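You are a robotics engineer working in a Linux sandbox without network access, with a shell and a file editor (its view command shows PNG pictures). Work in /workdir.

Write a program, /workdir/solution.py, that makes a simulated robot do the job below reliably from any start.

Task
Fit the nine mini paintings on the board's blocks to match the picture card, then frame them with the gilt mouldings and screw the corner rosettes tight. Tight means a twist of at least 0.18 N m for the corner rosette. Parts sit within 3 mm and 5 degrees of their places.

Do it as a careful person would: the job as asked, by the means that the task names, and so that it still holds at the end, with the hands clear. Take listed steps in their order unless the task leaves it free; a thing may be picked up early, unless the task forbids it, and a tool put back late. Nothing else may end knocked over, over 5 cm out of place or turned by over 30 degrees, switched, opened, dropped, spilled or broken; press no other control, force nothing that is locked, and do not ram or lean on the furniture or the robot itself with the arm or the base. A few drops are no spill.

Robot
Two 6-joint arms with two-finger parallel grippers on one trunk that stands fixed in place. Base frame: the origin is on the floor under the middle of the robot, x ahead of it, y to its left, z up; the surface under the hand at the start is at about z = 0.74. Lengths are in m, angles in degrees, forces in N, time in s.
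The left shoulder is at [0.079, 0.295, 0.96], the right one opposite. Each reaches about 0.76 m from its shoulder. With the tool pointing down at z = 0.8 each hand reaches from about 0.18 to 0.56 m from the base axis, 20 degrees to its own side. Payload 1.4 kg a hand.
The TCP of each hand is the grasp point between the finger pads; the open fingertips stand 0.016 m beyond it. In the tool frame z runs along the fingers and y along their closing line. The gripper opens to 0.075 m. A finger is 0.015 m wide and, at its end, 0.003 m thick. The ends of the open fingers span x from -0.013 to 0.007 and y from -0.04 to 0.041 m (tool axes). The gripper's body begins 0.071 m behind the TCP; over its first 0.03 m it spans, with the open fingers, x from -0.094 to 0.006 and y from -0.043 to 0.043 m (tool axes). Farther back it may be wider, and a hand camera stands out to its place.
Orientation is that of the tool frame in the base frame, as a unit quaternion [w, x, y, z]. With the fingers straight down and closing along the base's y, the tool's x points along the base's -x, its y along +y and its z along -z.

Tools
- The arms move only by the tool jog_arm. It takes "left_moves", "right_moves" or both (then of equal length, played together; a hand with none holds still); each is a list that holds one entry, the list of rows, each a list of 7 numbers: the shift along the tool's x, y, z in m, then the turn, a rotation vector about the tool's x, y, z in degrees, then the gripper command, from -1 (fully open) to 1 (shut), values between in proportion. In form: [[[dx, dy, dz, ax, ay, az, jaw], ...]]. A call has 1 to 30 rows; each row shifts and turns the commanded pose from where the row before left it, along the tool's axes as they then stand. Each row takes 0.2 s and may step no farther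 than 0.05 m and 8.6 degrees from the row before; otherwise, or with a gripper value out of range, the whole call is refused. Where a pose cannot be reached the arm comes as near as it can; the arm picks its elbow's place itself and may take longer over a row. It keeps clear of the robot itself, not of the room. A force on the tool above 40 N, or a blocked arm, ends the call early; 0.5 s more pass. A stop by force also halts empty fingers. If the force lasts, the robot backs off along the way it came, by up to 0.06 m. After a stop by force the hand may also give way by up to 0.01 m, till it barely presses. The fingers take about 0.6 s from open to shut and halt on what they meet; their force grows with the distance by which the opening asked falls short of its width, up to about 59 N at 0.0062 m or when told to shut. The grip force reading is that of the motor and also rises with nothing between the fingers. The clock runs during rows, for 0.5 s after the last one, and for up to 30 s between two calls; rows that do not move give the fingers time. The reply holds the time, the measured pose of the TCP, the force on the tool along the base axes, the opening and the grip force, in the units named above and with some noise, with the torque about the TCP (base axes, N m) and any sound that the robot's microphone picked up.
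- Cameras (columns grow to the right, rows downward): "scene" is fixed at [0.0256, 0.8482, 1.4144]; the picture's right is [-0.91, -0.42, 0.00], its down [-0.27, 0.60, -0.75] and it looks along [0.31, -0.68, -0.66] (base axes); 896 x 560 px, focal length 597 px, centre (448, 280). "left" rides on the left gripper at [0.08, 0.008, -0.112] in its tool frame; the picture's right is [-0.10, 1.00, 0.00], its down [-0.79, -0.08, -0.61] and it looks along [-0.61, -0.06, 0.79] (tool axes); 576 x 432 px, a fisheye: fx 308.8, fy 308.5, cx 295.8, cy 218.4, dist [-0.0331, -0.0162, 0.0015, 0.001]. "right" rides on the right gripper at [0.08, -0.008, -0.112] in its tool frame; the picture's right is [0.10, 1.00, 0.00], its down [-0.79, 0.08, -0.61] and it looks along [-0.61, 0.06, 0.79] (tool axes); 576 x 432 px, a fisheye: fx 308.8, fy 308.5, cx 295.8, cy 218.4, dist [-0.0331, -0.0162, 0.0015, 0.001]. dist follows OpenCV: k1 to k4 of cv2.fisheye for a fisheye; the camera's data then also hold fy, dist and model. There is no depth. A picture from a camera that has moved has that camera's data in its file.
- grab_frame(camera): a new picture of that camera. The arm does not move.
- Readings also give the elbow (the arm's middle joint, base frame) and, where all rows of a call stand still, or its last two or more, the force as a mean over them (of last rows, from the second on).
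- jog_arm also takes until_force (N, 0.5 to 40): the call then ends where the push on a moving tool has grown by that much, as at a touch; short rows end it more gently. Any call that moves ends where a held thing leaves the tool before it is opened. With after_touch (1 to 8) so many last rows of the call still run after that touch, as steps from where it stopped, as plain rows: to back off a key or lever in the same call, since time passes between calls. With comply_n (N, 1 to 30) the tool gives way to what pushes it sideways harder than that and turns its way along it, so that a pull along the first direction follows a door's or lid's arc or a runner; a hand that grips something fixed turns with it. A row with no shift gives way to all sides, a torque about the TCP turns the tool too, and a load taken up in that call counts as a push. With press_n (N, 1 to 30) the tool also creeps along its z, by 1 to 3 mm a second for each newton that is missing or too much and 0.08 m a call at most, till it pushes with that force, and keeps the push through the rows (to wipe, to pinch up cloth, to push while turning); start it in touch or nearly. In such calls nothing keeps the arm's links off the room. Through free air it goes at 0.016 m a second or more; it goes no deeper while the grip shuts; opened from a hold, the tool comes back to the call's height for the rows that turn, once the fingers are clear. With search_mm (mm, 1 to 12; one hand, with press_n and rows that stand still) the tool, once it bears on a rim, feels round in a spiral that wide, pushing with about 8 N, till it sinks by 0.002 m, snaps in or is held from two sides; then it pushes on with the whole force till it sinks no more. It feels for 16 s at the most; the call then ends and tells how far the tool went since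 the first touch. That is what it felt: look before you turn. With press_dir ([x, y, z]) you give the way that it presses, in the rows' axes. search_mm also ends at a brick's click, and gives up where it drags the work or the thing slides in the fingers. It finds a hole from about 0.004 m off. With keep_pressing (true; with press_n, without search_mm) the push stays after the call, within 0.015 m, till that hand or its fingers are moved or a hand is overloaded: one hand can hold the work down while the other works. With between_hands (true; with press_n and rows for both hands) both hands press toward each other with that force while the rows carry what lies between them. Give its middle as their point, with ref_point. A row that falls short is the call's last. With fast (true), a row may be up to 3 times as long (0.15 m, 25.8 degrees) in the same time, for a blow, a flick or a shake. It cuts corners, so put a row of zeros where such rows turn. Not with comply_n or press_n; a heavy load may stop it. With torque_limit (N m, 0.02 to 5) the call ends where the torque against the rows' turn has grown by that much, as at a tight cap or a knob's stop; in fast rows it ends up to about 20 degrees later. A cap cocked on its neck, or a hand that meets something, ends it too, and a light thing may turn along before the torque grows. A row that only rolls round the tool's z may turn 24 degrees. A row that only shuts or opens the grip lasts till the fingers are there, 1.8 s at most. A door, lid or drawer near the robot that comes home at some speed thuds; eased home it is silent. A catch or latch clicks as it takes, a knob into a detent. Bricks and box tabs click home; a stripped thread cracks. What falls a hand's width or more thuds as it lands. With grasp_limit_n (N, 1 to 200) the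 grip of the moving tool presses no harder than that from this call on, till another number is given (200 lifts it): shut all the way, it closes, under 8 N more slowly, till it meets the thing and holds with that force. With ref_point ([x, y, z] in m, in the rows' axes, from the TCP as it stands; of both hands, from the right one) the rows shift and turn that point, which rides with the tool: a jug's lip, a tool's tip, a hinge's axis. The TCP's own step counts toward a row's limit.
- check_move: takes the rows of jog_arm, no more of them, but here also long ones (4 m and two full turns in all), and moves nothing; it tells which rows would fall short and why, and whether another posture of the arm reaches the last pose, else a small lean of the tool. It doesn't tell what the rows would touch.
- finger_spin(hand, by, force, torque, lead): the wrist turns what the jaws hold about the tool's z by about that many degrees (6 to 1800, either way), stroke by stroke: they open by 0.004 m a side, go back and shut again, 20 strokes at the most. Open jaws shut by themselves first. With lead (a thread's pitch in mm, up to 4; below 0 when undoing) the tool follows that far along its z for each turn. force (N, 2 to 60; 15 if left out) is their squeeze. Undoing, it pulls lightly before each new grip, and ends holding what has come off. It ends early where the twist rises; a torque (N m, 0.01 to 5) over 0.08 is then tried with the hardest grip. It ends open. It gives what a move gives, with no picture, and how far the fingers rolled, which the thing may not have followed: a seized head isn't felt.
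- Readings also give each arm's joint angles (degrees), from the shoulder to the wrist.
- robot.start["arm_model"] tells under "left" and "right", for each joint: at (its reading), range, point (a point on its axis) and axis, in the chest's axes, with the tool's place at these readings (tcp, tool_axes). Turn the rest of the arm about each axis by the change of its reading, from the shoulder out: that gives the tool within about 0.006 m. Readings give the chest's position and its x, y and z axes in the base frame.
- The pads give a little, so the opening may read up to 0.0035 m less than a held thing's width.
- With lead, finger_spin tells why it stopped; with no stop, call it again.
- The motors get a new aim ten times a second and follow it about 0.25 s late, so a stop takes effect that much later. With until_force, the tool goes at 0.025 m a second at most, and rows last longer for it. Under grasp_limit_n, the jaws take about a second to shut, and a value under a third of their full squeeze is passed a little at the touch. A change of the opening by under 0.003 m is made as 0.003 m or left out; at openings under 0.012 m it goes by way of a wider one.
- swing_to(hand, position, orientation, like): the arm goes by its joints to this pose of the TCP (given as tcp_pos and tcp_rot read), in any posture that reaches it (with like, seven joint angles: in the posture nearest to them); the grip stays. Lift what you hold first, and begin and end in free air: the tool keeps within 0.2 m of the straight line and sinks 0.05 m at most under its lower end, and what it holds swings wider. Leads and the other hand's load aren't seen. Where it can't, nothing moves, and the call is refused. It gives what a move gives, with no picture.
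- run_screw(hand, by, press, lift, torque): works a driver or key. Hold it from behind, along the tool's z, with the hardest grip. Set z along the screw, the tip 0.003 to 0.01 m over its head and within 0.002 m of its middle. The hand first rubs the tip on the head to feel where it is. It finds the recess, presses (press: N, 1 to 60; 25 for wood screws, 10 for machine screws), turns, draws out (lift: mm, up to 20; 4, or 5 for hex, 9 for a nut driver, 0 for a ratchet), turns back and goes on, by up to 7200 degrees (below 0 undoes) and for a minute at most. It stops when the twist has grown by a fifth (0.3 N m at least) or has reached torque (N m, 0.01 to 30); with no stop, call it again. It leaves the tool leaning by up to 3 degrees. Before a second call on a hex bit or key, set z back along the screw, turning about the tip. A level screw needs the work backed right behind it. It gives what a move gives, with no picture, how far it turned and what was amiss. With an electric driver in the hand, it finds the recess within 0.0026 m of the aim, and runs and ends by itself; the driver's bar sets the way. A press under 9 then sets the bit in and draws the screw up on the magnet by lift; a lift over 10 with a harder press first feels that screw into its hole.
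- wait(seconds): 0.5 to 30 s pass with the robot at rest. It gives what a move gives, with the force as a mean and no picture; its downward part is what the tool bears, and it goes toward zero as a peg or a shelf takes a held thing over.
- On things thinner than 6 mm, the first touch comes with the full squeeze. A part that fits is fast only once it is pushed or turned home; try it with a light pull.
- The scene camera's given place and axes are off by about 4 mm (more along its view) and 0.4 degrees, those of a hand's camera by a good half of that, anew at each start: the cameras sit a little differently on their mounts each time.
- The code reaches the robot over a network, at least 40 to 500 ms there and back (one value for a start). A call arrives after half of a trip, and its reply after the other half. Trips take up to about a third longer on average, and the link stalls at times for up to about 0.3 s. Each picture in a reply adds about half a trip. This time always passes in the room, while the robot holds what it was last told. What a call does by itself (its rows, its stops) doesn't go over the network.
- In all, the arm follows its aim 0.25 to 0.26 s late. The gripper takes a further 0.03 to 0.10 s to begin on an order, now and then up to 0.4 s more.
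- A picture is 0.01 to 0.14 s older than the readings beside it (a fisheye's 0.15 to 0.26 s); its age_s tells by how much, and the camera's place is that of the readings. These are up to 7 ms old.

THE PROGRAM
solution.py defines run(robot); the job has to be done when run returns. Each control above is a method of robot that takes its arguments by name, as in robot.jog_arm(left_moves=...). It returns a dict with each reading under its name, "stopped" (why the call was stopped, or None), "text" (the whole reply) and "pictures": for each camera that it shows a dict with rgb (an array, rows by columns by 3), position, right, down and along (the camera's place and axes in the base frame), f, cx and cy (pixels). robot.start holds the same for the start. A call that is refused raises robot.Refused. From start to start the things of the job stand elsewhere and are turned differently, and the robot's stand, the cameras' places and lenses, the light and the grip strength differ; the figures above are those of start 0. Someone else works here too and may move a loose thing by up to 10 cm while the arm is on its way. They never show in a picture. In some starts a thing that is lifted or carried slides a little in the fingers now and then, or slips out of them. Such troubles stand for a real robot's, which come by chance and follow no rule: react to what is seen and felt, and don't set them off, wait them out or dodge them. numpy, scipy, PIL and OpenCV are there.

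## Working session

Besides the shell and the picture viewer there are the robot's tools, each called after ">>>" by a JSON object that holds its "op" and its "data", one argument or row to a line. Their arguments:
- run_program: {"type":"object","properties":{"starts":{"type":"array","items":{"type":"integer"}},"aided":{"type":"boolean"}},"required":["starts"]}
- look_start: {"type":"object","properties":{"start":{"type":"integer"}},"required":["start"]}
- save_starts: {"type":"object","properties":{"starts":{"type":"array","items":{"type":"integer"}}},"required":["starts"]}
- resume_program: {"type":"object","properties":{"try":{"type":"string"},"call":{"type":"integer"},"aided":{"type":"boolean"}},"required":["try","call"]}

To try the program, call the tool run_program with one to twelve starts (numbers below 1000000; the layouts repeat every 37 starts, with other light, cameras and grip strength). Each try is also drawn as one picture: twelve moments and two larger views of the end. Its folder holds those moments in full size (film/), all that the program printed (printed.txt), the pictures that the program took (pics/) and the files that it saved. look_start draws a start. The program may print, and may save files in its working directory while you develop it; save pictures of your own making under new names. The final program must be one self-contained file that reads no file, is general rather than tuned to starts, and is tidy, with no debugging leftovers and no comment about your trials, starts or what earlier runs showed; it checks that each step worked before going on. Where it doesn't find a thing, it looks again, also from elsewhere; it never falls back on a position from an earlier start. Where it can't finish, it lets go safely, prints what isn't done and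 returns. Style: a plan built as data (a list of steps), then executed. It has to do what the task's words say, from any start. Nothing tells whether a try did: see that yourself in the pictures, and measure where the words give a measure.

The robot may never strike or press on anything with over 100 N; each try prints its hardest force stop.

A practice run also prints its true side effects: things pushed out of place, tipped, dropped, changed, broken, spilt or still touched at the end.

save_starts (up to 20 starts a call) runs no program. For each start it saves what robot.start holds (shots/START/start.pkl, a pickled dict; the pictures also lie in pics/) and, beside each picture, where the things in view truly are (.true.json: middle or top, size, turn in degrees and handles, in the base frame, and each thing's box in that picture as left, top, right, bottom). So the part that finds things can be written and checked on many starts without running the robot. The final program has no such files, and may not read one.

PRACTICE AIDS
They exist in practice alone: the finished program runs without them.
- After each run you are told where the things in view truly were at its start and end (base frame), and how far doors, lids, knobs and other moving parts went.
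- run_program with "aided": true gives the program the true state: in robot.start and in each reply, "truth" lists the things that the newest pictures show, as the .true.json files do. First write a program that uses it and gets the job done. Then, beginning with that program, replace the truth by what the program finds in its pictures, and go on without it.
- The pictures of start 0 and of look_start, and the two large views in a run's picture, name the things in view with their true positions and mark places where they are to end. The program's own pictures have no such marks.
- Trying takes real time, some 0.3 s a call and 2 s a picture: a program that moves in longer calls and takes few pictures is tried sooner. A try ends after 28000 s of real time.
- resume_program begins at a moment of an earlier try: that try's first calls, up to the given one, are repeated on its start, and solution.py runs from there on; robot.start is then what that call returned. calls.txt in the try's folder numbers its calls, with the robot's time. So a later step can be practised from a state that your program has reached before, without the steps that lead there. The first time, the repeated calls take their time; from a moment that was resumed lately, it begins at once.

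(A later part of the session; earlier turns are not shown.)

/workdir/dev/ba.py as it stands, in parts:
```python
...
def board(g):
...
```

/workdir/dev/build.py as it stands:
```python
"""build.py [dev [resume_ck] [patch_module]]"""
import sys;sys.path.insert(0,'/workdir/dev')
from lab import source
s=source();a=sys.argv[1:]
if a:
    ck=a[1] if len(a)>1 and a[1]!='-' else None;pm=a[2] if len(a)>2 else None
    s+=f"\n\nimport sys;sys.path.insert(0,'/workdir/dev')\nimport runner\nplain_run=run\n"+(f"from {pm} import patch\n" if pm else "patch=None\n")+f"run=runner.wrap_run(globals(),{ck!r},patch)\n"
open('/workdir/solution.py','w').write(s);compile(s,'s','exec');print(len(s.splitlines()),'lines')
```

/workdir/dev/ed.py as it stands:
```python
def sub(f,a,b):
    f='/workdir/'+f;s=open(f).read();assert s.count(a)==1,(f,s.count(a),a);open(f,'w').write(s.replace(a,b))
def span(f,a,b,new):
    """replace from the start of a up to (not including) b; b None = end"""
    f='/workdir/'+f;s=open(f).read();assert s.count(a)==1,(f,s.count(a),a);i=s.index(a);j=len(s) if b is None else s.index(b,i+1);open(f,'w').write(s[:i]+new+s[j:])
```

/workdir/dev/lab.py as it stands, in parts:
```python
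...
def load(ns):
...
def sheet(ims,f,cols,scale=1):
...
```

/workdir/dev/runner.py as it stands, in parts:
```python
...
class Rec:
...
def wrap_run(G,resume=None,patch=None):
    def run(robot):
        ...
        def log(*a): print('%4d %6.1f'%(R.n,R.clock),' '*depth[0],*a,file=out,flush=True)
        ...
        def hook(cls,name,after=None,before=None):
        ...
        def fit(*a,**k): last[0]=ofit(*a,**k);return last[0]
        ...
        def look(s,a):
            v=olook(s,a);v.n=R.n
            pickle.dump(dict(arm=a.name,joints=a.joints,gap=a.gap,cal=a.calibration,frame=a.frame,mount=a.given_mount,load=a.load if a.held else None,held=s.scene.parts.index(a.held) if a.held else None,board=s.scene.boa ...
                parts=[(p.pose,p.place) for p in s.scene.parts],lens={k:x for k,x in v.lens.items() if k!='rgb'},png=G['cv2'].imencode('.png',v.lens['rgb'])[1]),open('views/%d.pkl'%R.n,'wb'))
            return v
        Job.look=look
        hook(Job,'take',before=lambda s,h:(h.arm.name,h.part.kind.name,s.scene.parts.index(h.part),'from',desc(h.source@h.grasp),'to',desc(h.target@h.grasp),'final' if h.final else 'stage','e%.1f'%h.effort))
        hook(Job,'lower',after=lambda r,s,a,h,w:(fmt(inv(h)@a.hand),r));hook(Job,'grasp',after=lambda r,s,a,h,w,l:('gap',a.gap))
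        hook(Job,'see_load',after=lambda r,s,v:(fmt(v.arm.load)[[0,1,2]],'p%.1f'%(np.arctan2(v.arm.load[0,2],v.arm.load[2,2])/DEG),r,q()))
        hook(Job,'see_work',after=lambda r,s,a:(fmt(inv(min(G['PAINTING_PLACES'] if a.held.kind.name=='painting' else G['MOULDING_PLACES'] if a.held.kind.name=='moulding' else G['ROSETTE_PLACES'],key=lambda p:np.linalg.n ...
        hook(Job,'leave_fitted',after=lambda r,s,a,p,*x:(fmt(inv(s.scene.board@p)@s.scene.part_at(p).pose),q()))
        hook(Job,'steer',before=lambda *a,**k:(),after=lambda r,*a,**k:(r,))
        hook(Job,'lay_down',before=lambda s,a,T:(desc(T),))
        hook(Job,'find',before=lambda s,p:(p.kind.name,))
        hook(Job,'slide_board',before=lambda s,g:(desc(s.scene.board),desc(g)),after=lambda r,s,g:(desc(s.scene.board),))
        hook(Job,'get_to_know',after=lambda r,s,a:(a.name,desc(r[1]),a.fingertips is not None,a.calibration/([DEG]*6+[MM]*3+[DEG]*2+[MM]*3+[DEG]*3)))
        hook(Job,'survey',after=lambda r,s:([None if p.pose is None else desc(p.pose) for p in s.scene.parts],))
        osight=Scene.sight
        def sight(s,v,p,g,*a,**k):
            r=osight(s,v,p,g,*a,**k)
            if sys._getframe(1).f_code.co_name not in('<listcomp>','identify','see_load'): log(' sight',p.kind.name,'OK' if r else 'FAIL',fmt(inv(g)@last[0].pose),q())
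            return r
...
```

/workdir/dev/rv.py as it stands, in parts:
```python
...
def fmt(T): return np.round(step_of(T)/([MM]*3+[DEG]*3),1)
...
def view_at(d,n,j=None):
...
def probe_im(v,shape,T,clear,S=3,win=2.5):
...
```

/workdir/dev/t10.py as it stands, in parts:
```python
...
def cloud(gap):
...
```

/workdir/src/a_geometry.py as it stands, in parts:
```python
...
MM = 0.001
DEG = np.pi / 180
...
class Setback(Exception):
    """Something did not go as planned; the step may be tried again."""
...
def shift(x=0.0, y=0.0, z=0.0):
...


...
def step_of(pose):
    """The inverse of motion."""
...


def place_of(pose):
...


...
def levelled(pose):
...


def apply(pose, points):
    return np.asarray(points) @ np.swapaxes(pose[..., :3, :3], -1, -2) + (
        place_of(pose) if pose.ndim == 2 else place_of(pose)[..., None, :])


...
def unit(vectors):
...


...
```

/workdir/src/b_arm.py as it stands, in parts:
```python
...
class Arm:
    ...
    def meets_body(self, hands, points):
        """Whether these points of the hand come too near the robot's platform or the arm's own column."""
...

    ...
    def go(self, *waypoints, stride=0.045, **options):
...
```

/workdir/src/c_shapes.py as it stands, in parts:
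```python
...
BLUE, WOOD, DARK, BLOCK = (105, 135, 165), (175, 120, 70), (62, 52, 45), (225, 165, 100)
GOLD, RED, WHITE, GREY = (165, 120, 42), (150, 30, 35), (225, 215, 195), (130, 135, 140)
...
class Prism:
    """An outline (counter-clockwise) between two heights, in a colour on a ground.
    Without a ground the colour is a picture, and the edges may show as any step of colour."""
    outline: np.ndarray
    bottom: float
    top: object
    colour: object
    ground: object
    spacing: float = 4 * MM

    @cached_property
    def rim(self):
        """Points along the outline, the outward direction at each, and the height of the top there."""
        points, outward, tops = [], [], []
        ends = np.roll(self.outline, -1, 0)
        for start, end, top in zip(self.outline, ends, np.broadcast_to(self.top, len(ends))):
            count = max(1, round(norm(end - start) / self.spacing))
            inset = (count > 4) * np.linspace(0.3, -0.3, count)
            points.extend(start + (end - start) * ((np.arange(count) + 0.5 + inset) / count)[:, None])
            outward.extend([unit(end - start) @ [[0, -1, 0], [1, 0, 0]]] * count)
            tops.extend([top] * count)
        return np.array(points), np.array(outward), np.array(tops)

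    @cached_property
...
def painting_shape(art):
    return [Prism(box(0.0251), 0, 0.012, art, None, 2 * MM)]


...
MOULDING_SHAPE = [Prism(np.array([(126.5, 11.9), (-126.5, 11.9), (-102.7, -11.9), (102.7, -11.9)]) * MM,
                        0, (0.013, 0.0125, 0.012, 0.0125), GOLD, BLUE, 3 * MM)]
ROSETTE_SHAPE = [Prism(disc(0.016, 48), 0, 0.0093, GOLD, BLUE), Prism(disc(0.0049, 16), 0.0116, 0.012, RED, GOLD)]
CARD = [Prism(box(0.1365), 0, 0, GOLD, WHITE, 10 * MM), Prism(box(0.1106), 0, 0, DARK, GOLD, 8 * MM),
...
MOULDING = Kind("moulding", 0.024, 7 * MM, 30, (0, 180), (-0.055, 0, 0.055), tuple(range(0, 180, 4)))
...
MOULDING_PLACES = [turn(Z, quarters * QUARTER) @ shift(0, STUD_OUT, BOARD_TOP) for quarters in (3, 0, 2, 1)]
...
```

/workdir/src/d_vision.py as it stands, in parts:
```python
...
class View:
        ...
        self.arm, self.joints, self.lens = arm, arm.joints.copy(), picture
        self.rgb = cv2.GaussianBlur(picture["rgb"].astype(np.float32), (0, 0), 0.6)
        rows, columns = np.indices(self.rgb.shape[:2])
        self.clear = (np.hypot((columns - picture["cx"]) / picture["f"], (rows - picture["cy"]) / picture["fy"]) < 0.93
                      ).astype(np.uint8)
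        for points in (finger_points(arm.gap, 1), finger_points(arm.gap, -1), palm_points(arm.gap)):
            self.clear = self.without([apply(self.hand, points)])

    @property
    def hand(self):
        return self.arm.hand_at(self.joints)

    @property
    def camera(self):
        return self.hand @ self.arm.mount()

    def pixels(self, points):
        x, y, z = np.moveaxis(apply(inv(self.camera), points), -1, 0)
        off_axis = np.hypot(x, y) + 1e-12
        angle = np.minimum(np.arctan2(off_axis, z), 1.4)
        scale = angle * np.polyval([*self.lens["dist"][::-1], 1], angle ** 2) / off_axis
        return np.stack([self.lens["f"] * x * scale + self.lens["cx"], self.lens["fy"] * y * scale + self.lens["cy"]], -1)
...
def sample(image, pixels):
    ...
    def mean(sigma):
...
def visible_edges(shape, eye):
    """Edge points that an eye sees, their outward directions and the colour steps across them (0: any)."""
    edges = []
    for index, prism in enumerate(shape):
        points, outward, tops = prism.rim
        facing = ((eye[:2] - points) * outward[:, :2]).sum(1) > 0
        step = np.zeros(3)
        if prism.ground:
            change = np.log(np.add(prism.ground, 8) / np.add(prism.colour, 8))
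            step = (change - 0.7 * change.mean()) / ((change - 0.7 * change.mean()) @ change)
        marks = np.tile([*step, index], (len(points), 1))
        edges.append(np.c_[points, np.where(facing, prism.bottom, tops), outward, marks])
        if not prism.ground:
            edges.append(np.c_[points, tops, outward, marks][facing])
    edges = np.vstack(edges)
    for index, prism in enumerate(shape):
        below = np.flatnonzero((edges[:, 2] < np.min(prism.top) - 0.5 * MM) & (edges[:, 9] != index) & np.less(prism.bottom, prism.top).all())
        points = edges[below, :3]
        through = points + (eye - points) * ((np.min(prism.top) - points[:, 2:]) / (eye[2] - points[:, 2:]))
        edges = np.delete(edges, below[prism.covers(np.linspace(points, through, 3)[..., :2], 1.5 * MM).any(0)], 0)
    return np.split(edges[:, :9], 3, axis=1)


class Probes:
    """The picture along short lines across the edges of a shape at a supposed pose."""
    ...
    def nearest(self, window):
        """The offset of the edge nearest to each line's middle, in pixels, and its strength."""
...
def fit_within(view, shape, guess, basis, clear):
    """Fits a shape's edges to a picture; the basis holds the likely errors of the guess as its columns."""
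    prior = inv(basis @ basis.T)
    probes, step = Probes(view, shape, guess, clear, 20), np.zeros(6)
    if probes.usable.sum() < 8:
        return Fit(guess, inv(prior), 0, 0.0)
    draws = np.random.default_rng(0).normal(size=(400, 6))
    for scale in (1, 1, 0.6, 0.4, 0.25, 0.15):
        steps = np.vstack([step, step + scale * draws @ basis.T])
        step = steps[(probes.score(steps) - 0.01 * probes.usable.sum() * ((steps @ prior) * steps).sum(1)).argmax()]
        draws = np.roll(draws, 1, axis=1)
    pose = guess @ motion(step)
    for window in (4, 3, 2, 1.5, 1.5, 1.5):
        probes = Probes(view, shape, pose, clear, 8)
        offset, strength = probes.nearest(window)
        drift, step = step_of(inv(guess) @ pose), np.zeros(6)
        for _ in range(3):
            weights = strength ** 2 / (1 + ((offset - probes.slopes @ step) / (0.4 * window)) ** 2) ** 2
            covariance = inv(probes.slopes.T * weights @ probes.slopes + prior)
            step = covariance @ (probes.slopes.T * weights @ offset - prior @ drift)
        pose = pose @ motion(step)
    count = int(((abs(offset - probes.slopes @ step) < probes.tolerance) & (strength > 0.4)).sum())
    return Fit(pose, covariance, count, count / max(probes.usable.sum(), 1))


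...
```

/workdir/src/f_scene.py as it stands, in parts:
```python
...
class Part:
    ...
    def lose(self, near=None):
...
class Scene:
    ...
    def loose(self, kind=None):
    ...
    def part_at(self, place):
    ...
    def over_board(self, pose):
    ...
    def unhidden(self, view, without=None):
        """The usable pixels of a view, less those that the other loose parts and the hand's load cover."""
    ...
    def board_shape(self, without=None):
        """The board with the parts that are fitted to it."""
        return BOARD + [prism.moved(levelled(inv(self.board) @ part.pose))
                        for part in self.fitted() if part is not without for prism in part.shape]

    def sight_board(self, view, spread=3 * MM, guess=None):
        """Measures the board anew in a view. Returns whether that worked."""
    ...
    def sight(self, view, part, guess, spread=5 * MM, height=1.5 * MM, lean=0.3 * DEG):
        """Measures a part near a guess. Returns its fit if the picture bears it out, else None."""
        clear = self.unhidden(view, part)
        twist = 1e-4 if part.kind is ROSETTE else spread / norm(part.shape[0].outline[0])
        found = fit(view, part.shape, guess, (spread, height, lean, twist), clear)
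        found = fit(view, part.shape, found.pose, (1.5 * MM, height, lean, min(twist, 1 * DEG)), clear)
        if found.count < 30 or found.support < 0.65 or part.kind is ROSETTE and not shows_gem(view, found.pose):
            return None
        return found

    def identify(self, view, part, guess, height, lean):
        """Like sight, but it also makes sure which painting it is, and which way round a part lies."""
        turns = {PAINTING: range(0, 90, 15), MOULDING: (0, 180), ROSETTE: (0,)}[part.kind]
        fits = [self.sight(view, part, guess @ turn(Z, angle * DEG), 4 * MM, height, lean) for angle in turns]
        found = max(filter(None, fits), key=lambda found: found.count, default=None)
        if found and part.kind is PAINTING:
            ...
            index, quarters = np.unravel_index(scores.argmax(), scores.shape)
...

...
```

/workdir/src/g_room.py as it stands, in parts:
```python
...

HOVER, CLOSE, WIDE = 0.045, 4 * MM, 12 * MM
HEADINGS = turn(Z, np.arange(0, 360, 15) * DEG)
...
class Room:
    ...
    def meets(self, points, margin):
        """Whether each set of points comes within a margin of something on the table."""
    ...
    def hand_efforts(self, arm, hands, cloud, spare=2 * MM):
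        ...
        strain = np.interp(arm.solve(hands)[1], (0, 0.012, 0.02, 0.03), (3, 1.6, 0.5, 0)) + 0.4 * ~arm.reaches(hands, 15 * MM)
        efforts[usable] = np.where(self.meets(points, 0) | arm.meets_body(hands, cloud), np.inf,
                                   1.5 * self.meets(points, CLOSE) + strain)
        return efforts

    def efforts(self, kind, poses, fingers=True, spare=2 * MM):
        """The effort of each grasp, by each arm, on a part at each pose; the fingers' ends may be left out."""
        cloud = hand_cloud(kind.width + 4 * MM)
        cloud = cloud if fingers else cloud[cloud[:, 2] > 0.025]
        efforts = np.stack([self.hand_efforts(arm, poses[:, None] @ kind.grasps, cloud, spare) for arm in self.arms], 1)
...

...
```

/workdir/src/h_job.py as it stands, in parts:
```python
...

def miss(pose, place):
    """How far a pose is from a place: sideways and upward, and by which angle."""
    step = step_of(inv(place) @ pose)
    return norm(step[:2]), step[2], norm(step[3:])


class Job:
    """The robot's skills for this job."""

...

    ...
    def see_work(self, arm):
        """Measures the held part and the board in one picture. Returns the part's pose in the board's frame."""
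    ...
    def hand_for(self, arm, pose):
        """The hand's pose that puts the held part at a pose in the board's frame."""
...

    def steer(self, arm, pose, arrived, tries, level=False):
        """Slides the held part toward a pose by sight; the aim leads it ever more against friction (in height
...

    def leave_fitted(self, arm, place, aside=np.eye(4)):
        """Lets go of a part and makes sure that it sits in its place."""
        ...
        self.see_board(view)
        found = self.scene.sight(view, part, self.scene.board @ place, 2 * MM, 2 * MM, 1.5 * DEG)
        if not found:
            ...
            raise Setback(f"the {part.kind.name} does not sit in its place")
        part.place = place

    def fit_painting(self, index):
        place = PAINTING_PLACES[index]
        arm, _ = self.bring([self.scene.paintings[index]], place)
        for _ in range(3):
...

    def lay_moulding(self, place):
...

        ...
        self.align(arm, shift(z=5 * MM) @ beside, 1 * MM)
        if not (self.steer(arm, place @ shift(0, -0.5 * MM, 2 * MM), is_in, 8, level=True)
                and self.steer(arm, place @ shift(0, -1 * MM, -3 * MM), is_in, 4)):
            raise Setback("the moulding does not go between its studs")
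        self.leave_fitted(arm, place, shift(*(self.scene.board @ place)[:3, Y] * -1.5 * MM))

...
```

View /workdir/tmp/a.png

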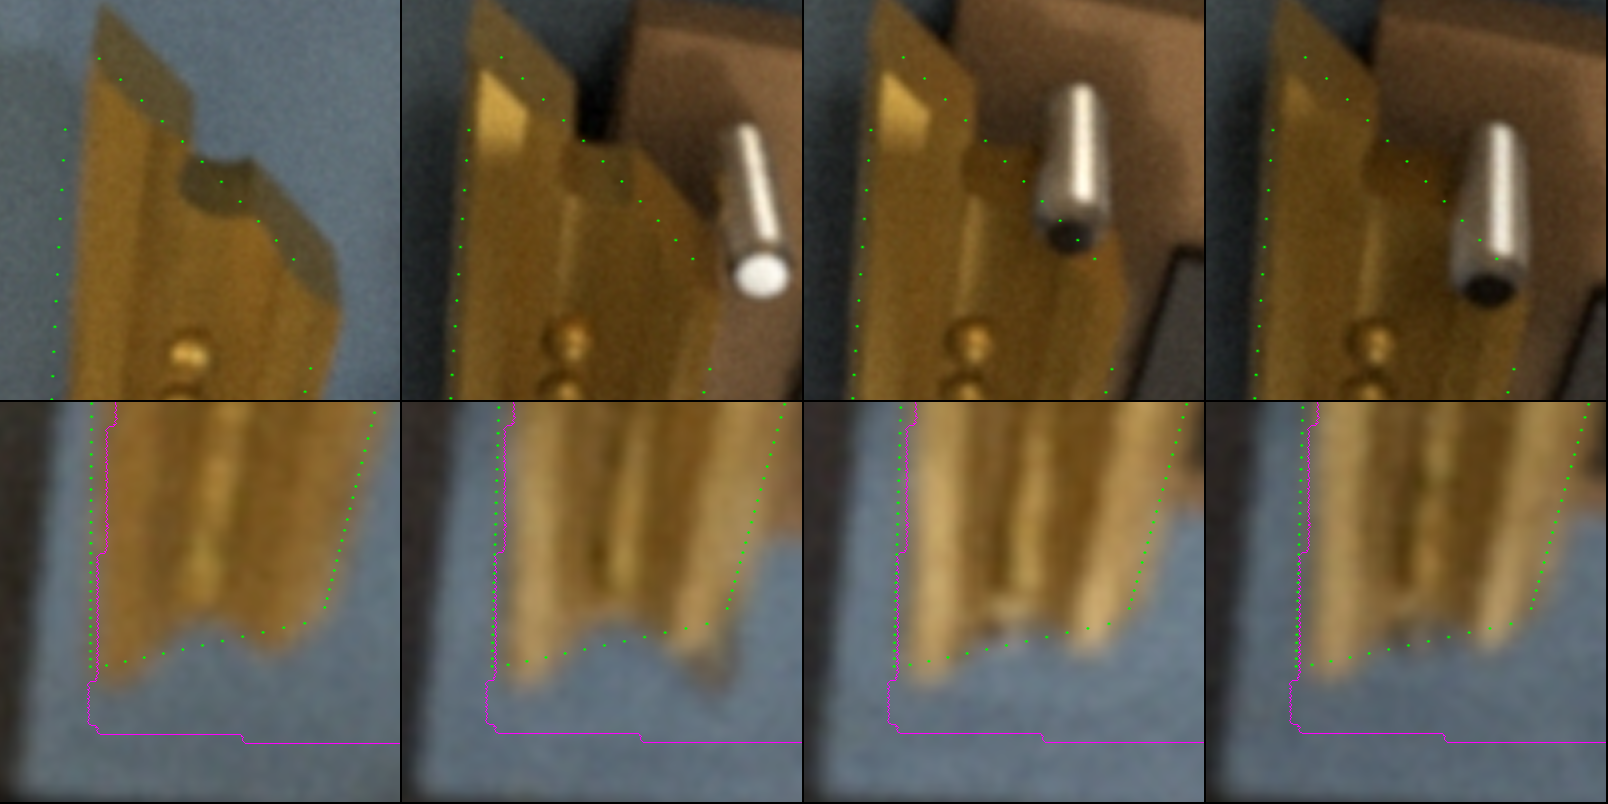

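```bash
cd /workdir; python - <<'E'
import sys;sys.path.insert(0,'dev')
from ed import *
sub('src/c_shapes.py','''    Without a ground the colour is a picture, and the edges may show as any step of colour."""''','''    Without a ground the colour is a picture, and the edges may show as any step of colour.
    Where its sides are darker than its top, it shows the upper edge of those in view as well."""''')
sub('src/c_shapes.py','''    spacing: float = 4 * MM
''','''    spacing: float = 4 * MM
    dark_sides: object = False
''')
sub('src/c_shapes.py','''        """Points along the outline, the outward direction at each, and the height of the top there."""
        points, outward, tops = [], [], []
        ends = np.roll(self.outline, -1, 0)
        for start, end, top in zip(self.outline, ends, np.broadcast_to(self.top, len(ends))):
''','''        """Points along the outline, the outward direction at each, and the number of its side."""
        points, outward, sides = [], [], []
        for side, (start, end) in enumerate(zip(self.outline, np.roll(self.outline, -1, 0))):
''')
sub('src/c_shapes.py','''            tops.extend([top] * count)
        return np.array(points), np.array(outward), np.array(tops)
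''','''            sides.extend([side] * count)
        return np.array(points), np.array(outward), np.array(sides)
''')
sub('src/c_shapes.py','art, None, 2 * MM)]','art, None, 2 * MM, True)]')
sub('src/c_shapes.py','GOLD, BLUE, 3 * MM)]','GOLD, BLUE, 3 * MM, (False, True, False, True))]')
sub('src/d_vision.py','''        points, outward, tops = prism.rim
''','''        points, outward, sides = prism.rim
        tops, dark = (np.broadcast_to(value, len(prism.outline))[sides] for value in (prism.top, prism.dark_sides))
''')
sub('src/d_vision.py','''        if not prism.ground:
            edges.append(np.c_[points, tops, outward, marks][facing])
''','''        edges.append(np.c_[points, tops, outward, marks][facing & dark])
''')
E
cd dev; cat > t25.py <<'E'
from rv import *
ims=[]
for n in (420,423,490,493):
    j,v=view_at('021_start9',n);S=j.scene;m=S.parts[13 if n<450 else 9];o=[]
    for dx in (-6,-3,0,3,6,9):
        f=S.sight(v,m,levelled(m.pose)@shift(dx*MM),7*MM,3*MM,DEG);o.append((fmt(inv(m.pose)@f.pose)[[0,2,4]].tolist(),f.count))
    print(n,o);ims.append(probe_im(v,m.shape,f.pose,S.unhidden(v,m)))
j,v=view_at('021_start9',520);S=j.scene;m=S.parts[9];S.sight_board(v);ims.append(probe_im(v,m.shape,S.board@MOULDING_PLACES[1],S.unhidden(v,m)))
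sheet(ims,'../tmp/a.png',5)
E
python t25.py
```

```text
420 [([-0.6, 2.2, 0.2], 144), ([7.9, 1.9, -0.0], 156), ([11.5, 2.4, 0.4], 163), ([11.7, 2.1, 0.1], 163), ([11.8, 2.0, 0.1], 164), ([12.1, 2.1, 0.2], 162)]
423 [([1.0, 0.2, 0.3], 163), ([1.0, 0.2, 0.3], 164), ([1.0, 0.2, 0.3], 163), ([6.0, 0.4, 0.3], 172), ([6.0, 0.4, 0.3], 172), ([6.0, 0.4, 0.3], 172)]
490 [([1.5, -0.5, 0.4], 165), ([1.5, -0.5, 0.4], 165), ([1.5, -0.5, 0.4], 165), ([1.5, -0.4, 0.3], 165), ([1.6, -0.3, 0.2], 167), ([1.7, 0.0, -0.1], 167)]
493 [([0.2, 0.3, 0.2], 164), ([0.2, 0.3, 0.2], 164), ([0.2, 0.4, 0.2], 164), ([0.2, 0.4, 0.2], 164), ([0.2, 0.4, 0.2], 163), ([0.2, 0.4, 0.2], 163)]
```

View /workdir/tmp/a.png

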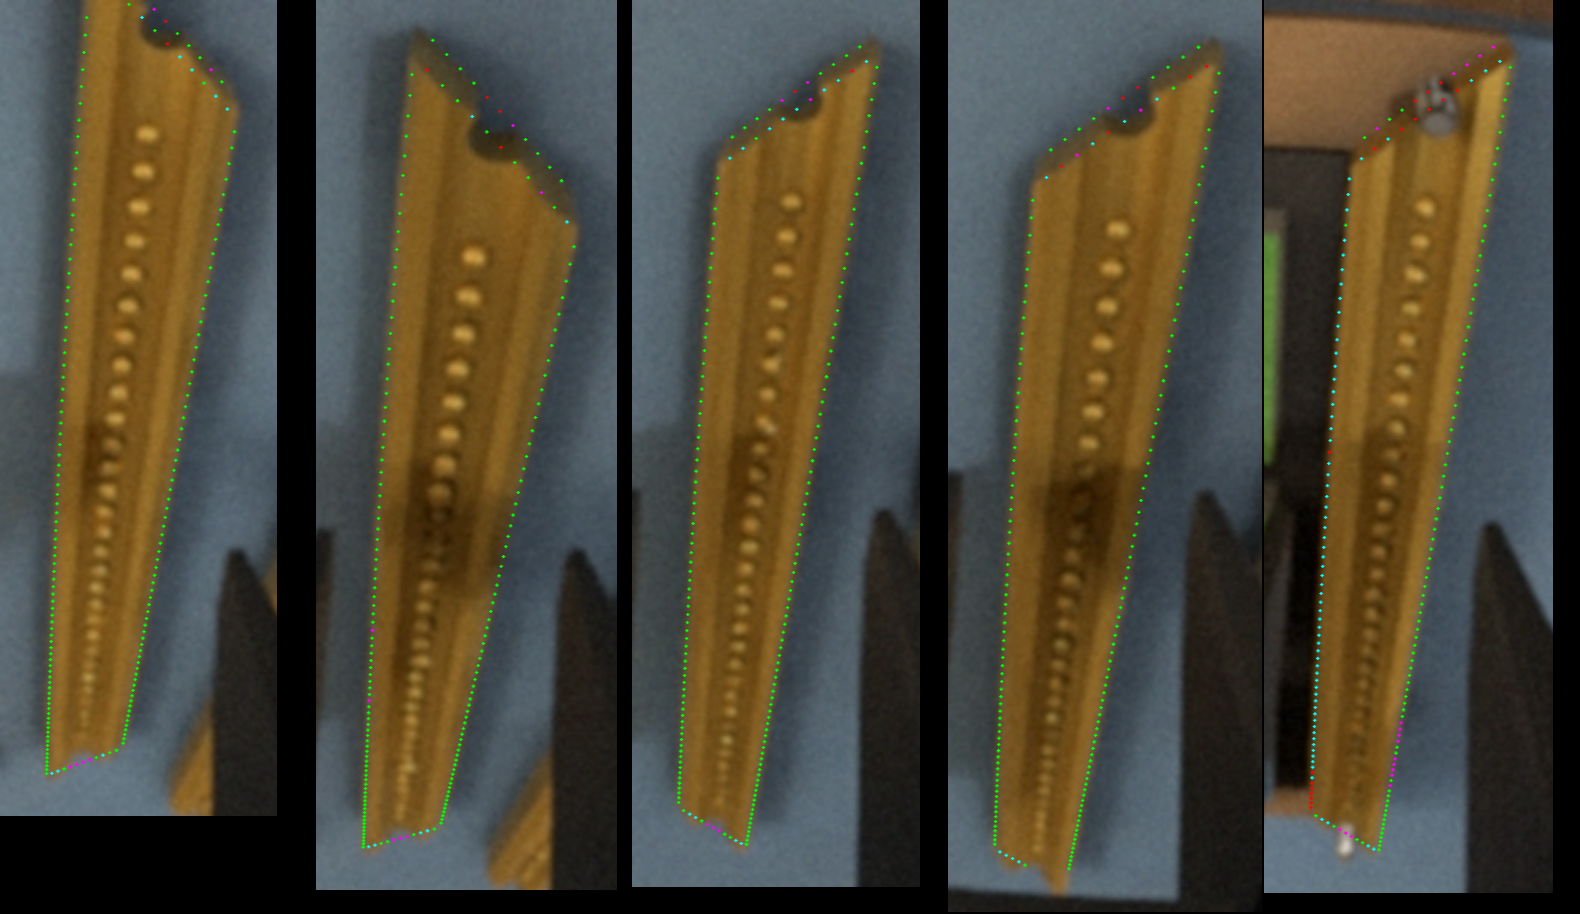

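```bash
cd /workdir/dev; cat > t26.py <<'E'
from rv import *
for d,n in (('021_start9',520),('019_start27',551),('019_start20',549),('019_start20',556)):
    j,v=view_at(d,n);S=j.scene;m=next(p for p in S.loose(MOULDING) if p.pose is not None and S.over_board(p.pose));S.sight_board(v)
    pl=min(MOULDING_PLACES,key=lambda p:norm((S.board@p-m.pose)[:2,3]));T=S.board@pl;cl=S.unhidden(v,m)
    f=fit(v,m.shape,T,(2*MM,2*MM,1.5*DEG,1*DEG),cl);print(d,n,fmt(inv(T)@f.pose),f.count,round(f.support,2))
    p=Probes(v,m.shape,T,cl,8);off,st=p.nearest(2.5);P,O,_=visible_edges(m.shape,apply(inv(T),place_of(v.camera)))
    for nm,k in (('outer',O[:,1]>.9),('inner',O[:,1]<-.9)):
        k=k&p.usable;print('  ',nm,'z',set(P[k,2]),'off',off[k][::9].round(1),'st',st[k][::9].round(1),'tol',p.tolerance[k][::18].round(1))
    i=np.flatnonzero(O[:,1]<-.9)[12];u=v.pixels(apply(T,P[i:i+1]))[0];w=unit(v.pixels(apply(T,P[i:i+1]+O[i]*1e-4))[0]-u)
    print(sample(v.rgb,(u+w*np.arange(-4,6)[:,None])[None])[0].T.round(0))
E
python t26.py
```

```text
021_start9 520 [-2.7 -0.6  1.4  0.  -0.4 -0.4] 102 0.55
   outer z {np.float64(0.013)} off [-0.5 -0.8 -1.2 -0.9 -0.7 -0.5 -0.3 -0.2  0.1  0.5] st [0.6 0.8 0.8 0.7 0.8 0.8 0.8 0.8 0.8 0.7] tol [1.1 1.1 1.2 1.3 1.4]
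   inner z {np.float64(0.012)} off [1.8 2.4 2.7 3.2 3.7 3.5 4.  2.2] st [0.6 0.6 0.5 0.6 0.4 0.5 0.5 0.2] tol [1.4 1.3 1.2 1.2]
[[133. 133. 130. 115.  87.  57.  40.  34.  33.  33.]
 [ 94.  95.  94.  84.  63.  42.  30.  29.  30.  30.]
 [ 33.  35.  37.  35.  27.  19.  18.  21.  24.  26.]]
019_start27 551 [-2.  -0.5  1.2  0.1 -0.6 -0.1] 102 0.55
   outer z {np.float64(0.013)} off [-0.1 -0.4 -0.5  0.  -0.3 -0.7 -0.7 -0.7 -0.4 -0.4] st [0.7 0.9 0.8 0.8 0.8 0.8 0.8 0.8 0.8 0.7] tol [1.1 1.2 1.2 1.3 1.4]
   inner z {np.float64(0.012)} off [2.3 1.2 2.3 2.6 2.5 3.  3.1 3.6] st [0.5 0.4 0.6 0.7 0.4 0.7 0.6 0.5] tol [1.4 1.3 1.2 1.2]
[[146. 150. 155. 151. 117.  72.  42.  32.  32.  34.]
 [100. 102. 107. 107.  83.  50.  29.  25.  27.  29.]
 [ 33.  35.  41.  47.  37.  21.  15.  18.  22.  25.]]
019_start20 549 [-4.2 -0.8  2.   0.1 -0.5 -0.2] 101 0.55
   outer z {np.float64(0.013)} off [ 0.  -0.5 -0.7 -0.7 -0.8 -0.7 -0.7 -0.7 -0.8 -0.4] st [0.7 0.9 0.8 0.8 0.8 0.8 0.8 0.8 0.8 0.8] tol [1.1 1.1 1.2 1.3 1.4]
   inner z {np.float64(0.012)} off [ 2.5  2.9  3.1 -2.2  6.4  6.7  7.5 -2.8] st [0.5 0.6 0.6 0.1 0.5 0.5 0.3 0.1] tol [1.4 1.3 1.2 1.2]
[[151. 153. 156. 150. 125.  84.  45.  32.  31.  32.]
 [108. 110. 112. 109.  91.  61.  33.  25.  27.  28.]
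 [ 38.  39.  42.  45.  38.  25.  13.  17.  22.  24.]]
019_start20 556 [-0.8 -0.4  0.7  0.  -0.6  0.2] 100 0.54
   outer z {np.float64(0.013)} off [-0.2  0.1 -0.3 -0.2 -0.1  0.1 -0.6 -1.3 -1.7 -1.4] st [0.7 0.9 0.8 0.8 0.9 0.8 0.8 0.7 0.7 0.6] tol [1.1 1.1 1.2 1.3 1.3]
   inner z {np.float64(0.012)} off [-1.7 -0.4  2.3  2.7 -1.3 -2.   2.2 -3.1] st [0.4 0.6 0.7 0.6 0.5 0.3 0.6 0.4] tol [1.3 1.3 1.2 1.1]
[[79. 80. 80. 79. 65. 31. 10.  5.  6.  6.]
 [51. 52. 51. 53. 46. 19.  4.  3.  3.  2.]
 [14. 14. 13. 17. 17.  4.  0.  1.  2.  1.]]
```

```bash
cd /workdir; python - <<'E'
import sys;sys.path.insert(0,'dev')
from ed import *
span('src/c_shapes.py','    """An outline (counter','    outline: np','''    """An outline (counter-clockwise) between two heights, in a colour on a ground. Without a ground the
    colour is a picture, and the edges may show as any step of colour. A dark side shows its upper
    edge as well as its lower one. Top, ground and darkness may be given side by side."""
''')
sub('src/c_shapes.py','''ROSETTE_SHAPE =''','''LAID_MOULDING = [replace(MOULDING_SHAPE[0], ground=(BLUE, GOLD, DARK, GOLD))]
ROSETTE_SHAPE =''')
span('src/d_vision.py','        tops, dark = (np','    edges = np.vstack(edges)','''        tops, dark = (np.broadcast_to(value, len(prism.outline))[sides] for value in (prism.top, prism.dark_sides))
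        facing = ((eye[:2] - points) * outward[:, :2]).sum(1) > 0
        steps, shown = 0 * outward, sides >= 0
        if prism.ground:
            change = np.log(np.broadcast_to(np.add(prism.ground, 8), (len(prism.outline), 3))[sides] / np.add(prism.colour, 8))
            steps, shown = change - 0.7 * change.mean(1, keepdims=True), change.any(1)
            steps /= (steps * change).sum(1, keepdims=True) + 1e-9
        for heights, chosen in ((np.where(facing, prism.bottom, tops), shown), (tops, shown & facing & dark)):
            edges.append(np.c_[points, heights, outward, steps, [index] * len(points)][chosen])
''')
sub('src/d_vision.py','''    draws = np.random.default_rng(0).normal(size=(400, 6))
''','''    draws = np.vstack([np.random.default_rng(0).normal(size=(400, 6)), np.kron(np.linspace(-2, 2, 16)[:, None], np.eye(6))])
''')
sub('src/f_scene.py','''    @cached_property
    def pattern''','''    @property
    def looks(self):
        return LAID_MOULDING if self.kind is MOULDING and self.place is not None else self.shape

    @cached_property
    def pattern''')
sub('src/f_scene.py','if part is not without for prism in part.shape]','if part is not without for prism in part.looks]')
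span('src/f_scene.py','        found = fit(view, part.shape, guess, (spread, height','        if found.count < 30','''        rough = fit(view, part.looks, guess, (spread, height, lean, twist), clear).pose
        found = max((fit(view, part.looks, rough @ shift(along), (1.5 * MM, height, lean, min(twist, 1 * DEG)), clear)
                     for along in ((0, -6 * MM, 6 * MM) if part.looks is MOULDING_SHAPE else (0,))), key=lambda found: found.count)
''')
sub('src/f_scene.py','''    def identify(self''','''    def sits(self, view, part):
        """Whether a view shows a fitted part in its place. If not, it counts as loose again."""
        place = self.board @ part.place
        found = self.sight(view, part, place, 2 * MM, 2 * MM, 1.5 * DEG)
        if found:
            part.pose = found.pose
            aside, above, angle = miss(part.pose, place)
            if aside < 2.2 * MM and above < 2.5 * MM and angle < (1 if part.kind is MOULDING else 3) * DEG:
                return True
        part.lose()
        return False

    def identify(self''')
span('src/h_job.py','def miss(','class Job','')
sub('src/a_geometry.py','def apply(','''def miss(pose, place):
    """How far a pose is from a place: sideways and upward, and by which angle."""
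    step = step_of(inv(place) @ pose)
    return norm(step[:2]), step[2], norm(step[3:])


def apply(''')
span('src/h_job.py','        found = self.scene.sight(view, part, self.scene.board @ place','    def fit_painting','''        part.place = place
        if not self.scene.sits(view, part):
            raise Setback(f"the {part.kind.name} does not sit in its place")

''')
span('src/g_room.py','        efforts[usable] = np.where','        return efforts\n\n    def efforts','''        blocked = self.meets(points[:, cloud[:, 2] > FINGER_END], 0) | arm.meets_body(hands, cloud)
        efforts[usable] = np.where(blocked, np.inf, 4 * self.meets(points, 0) + 1.5 * self.meets(points, CLOSE) + strain)
''')
sub('src/g_room.py','cloud[cloud[:, 2] > 0.025]','cloud[cloud[:, 2] > FINGER_END]')
sub('src/g_room.py','HOVER, CLOSE, WIDE = 0.045, 4 * MM, 12 * MM','HOVER, CLOSE, WIDE, FINGER_END = 0.045, 4 * MM, 12 * MM, 0.025')
span('src/h_job.py','    def steer(','    def leave_fitted','''    def steer(self, arm, pose, arrived, tries, firm=(1, 1, 0)):
        """Slides the held part toward a pose by sight. The aim leads it ever more against friction where it is
        firm (1), gives way where it is soft (-1), and hunts about if that does not do. Returns whether it has arrived."""
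        lead, firm = np.zeros(3), np.array(firm)
        for count in range(tries):
            hunt = self.random.normal(0, 1.2 * MM, 3) * abs(firm) * (count > 2)
            arm.go(self.hand_for(arm, pose @ shift(*lead + hunt)), stride=4 * MM, rest=2, free=False)
            seen = self.see_work(arm)
            if arrived(seen):
                return True
            error = place_of(inv(pose) @ seen)
            lead = np.clip(np.where(firm < 0, error, lead - firm * error), -7 * MM, 7 * MM)
        return False

''')
span('src/h_job.py','        if not (self.steer(arm, place @ shift(0, -0.5','        self.leave_fitted(arm, place, shift','''        for depth, firm in ((-2 * MM, (-1, 1, 0.5)), (3 * MM, (-1, 1, 0))):
            along = (inv(self.scene.board @ place) @ arm.hand @ arm.load)[0, 3] * (depth > 0)
            if not self.steer(arm, place @ shift(along, -1 * MM, -depth), is_in, 8, firm):
                raise Setback("the moulding does not go between its studs")
''')
E
cd dev; cat > t26.py <<'E'
from rv import *
for d,n in (('021_start9',520),('019_start27',551),('019_start20',549),('019_start20',556),('019_start9',453)):
    j,v=view_at(d,n);S=j.scene;m=next(p for p in S.loose(MOULDING) if p.pose is not None and S.over_board(p.pose));S.sight_board(v)
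    m.place=min(MOULDING_PLACES,key=lambda p:norm((S.board@p-m.pose)[:2,3]));T=S.board@m.place
    f=S.sight(v,m,T,2*MM,2*MM,1.5*DEG);print(d,n,f and (fmt(inv(T)@f.pose),f.count,round(f.support,2)),S.sits(v,m))
for n in (420,423,490,493):
    j,v=view_at('021_start9',n);S=j.scene;m=S.parts[13 if n<450 else 9];o=[]
    for dx in (-6,0,6,9):
        f=S.sight(v,m,levelled(m.pose)@shift(dx*MM),7*MM,3*MM,DEG);o.append((fmt(inv(m.pose)@f.pose)[[0,2,4]].tolist(),f.count))
    print(n,o)
E
python t26.py
```

```text
021_start9 520 (array([-0.5, -0.5,  0.5,  0.1, -0. , -0.3]), 149, np.float64(0.98)) True
019_start27 551 (array([-0.3, -0.4,  0.4,  0. , -0.1, -0. ]), 148, np.float64(0.97)) True
019_start20 549 (array([-0.3, -0.6,  0.3,  0.1,  0.2, -0.1]), 151, np.float64(0.99)) True
019_start20 556 (array([-0.7, -0.3,  0.8, -0.1, -0.5,  0.1]), 143, np.float64(0.94)) True
019_start9 453 (array([-0.6,  1.9, -0.5, -0.2,  1. ,  1.3]), 121, np.float64(0.8)) False
420 [([9.9, 2.2, 0.3], 161), ([11.7, 2.1, 0.1], 162), ([11.8, 2.0, 0.1], 164), ([12.1, 2.1, 0.2], 161)]
423 [([6.1, 0.1, 0.1], 172), ([6.0, 0.4, 0.4], 172), ([6.0, 0.4, 0.3], 172), ([6.0, 0.4, 0.3], 172)]
490 [([1.5, -0.5, 0.4], 165), ([1.5, -0.5, 0.4], 165), ([1.6, -0.4, 0.3], 165), ([1.7, 0.0, -0.1], 167)]
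493 [([0.2, 0.3, 0.2], 164), ([0.2, 0.4, 0.2], 164), ([0.2, 0.4, 0.2], 164), ([0.2, 0.4, 0.2], 163)]
```

```bash
cd /workdir; python - <<'E'
import sys;sys.path.insert(0,'dev')
from ed import *
span('src/h_job.py','        lead, firm = np.zeros(3)','    def leave_fitted','''        lead, firm, seen = np.zeros(3), np.array(firm), inv(self.scene.board) @ arm.hand @ arm.load
        for count in range(tries):
            error = place_of(inv(pose) @ seen)
            lead = np.clip(np.where(firm < 0, error, lead - firm * error * (count > 0)), -7 * MM, 7 * MM)
            hunt = self.random.normal(0, 1.2 * MM, 3) * abs(firm) * (count > 2)
            arm.go(self.hand_for(arm, pose @ shift(*lead + hunt)), stride=4 * MM, rest=2, free=False)
            seen = self.see_work(arm)
            if arrived(seen):
                return True
        return False

''')
span('src/h_job.py','        for depth, firm in','        self.leave_fitted(arm, place, shift','''        for height, firm in ((2 * MM, (-1, 1, 0.5)), (-3 * MM, (-1, 1, 0))):
            if not self.steer(arm, place @ shift(0, -1 * MM, height), is_in, 8, firm):
                raise Setback("the moulding does not go between its studs")
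''')
sub('dev/runner.py',"'board',fmt(s.scene.board)[[0,1,2,5]],q(),'F',a.force))","'B',fmt(s.scene.board)[[0,1,5]],q(),'F',a.force,'L',*LL))")
sub('dev/runner.py',"        hook(Job,'see_load',after=lambda r,s,v:(fmt(v.arm.load)[[0,1,2]],'p%.1f'%(np.arctan2(v.arm.load[0,2],v.arm.load[2,2])/DEG),r,q()))\n","""        LL=[];osl=Job.see_load
        def see_load(s,v):
            r=osl(s,v);LL[:]=[fmt(v.arm.load)[[0,2]],'p%.1f'%(np.arctan2(v.arm.load[0,2],v.arm.load[2,2])/DEG),q().split()[1]] if r else ['-']
            if sys._getframe(1).f_code.co_name!='see_work': log('see_load',*LL)
            return r
        Job.see_load=see_load
""")
sub('dev/runner.py',"if sys._getframe(1).f_code.co_name not in('<listcomp>','identify','see_load'): log(' sight',p.kind.name,'OK' if r else 'FAIL',fmt(inv(g)@last[0].pose),q())","if sys._getframe(1).f_code.co_name not in('<listcomp>','identify','see_load'): log(' sight',p.kind.name,*(('OK',fmt(inv(g)@r.pose),'n%d s%.2f'%(r.count,r.support)) if r else ('FAIL',fmt(inv(g)@last[0].pose),q())))")
sub('dev/runner.py',"        hook(Job,'leave_fitted',after=lambda r,s,a,p,*x:(fmt(inv(s.scene.board@p)@s.scene.part_at(p).pose),q()))\n","")
sub('dev/runner.py',"hook(Job,'steer',before=lambda *a,**k:(),after=lambda r,*a,**k:(r,))","hook(Job,'steer',before=lambda *a,**k:())")
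E
python dev/build.py dev /workdir/runs/019_start9/ck/417.pkl
```

```text
1651 lines
```

>>> {"op": "resume_program", "data": {
  "try": "runs/019_start9",
  "call": 417,
  "aided": true
}}

```text
start 9: the program ran to its end; ended at 1080 s after 413 calls; force stops 0; side effects: none; picture: runs/022_start9/film.png
truly, at the start (base frame, m): mounting board middle [0.449, -0.011, 0.757], turned -91.0 degrees; mini painting middle [0.576, 0.299, 0.746], turned -34.0 degrees; mini painting middle [0.382, 0.293, 0.746], turned 3.0 degrees; mini painting middle [0.438, 0.479, 0.746], turned -87.0 degrees; mini painting middle [0.661, 0.288, 0.746], turned 3.0 degrees; mini painting middle [0.481, 0.346, 0.746], turned -46.0 degrees; mini painting middle [0.647, 0.014, 0.746], turned 53.0 degrees; mini painting middle [0.65, 0.412, 0.746], turned 102.0 degrees; mini painting middle [0.527, 0.186, 0.746], turned 73.0 degrees; mini painting middle [0.614, 0.179, 0.746], turned -19.0 degrees; gilt moulding middle [0.503, -0.201, 0.747], turned 0.0 degrees; gilt moulding middle [0.468, -0.254, 0.747], turned 178.0 degrees; gilt moulding middle [0.515, -0.308, 0.747], turned 177.0 degrees; gilt moulding middle [0.469, -0.362, 0.747], turned 1.0 degrees; corner rosette middle [0.365, -0.459, 0.746], turned -125.0 degrees; corner rosette middle [0.469, -0.43, 0.746], turned 6.0 degrees
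truly, at the end (base frame, m): mounting board middle [0.404, -0.024, 0.757], turned -88.0 degrees; mini painting middle [0.467, 0.044, 0.762], turned -87.0 degrees; mini painting middle [0.47, -0.022, 0.762], turned -88.0 degrees; mini painting middle [0.472, -0.087, 0.762], turned -88.0 degrees; mini painting middle [0.401, 0.042, 0.762], turned -88.0 degrees; mini painting middle [0.404, -0.024, 0.762], turned -88.0 degrees; mini painting middle [0.406, -0.09, 0.762], turned -87.0 degrees; mini painting middle [0.335, 0.039, 0.762], turned -88.0 degrees; mini painting middle [0.337, -0.026, 0.762], turned -88.0 degrees; mini painting middle [0.34, -0.093, 0.762], turned -87.0 degrees; gilt moulding middle [0.409, -0.14, 0.759], turned 3.0 degrees; gilt moulding middle [0.288, -0.03, 0.759], turned -88.0 degrees; gilt moulding middle [0.4, 0.093, 0.759], turned -177.0 degrees; gilt moulding middle [0.522, -0.019, 0.759], turned 91.0 degrees; corner rosette middle [0.514, 0.096, 0.778], turned 93.0 degrees; corner rosette middle [0.284, 0.086, 0.778], turned -27.0 degrees
lay moulding 4: the moulding does not sit in its place
clear the board: the moulding is not where it was
lay moulding 4: the moulding is not where it was
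Done.
```

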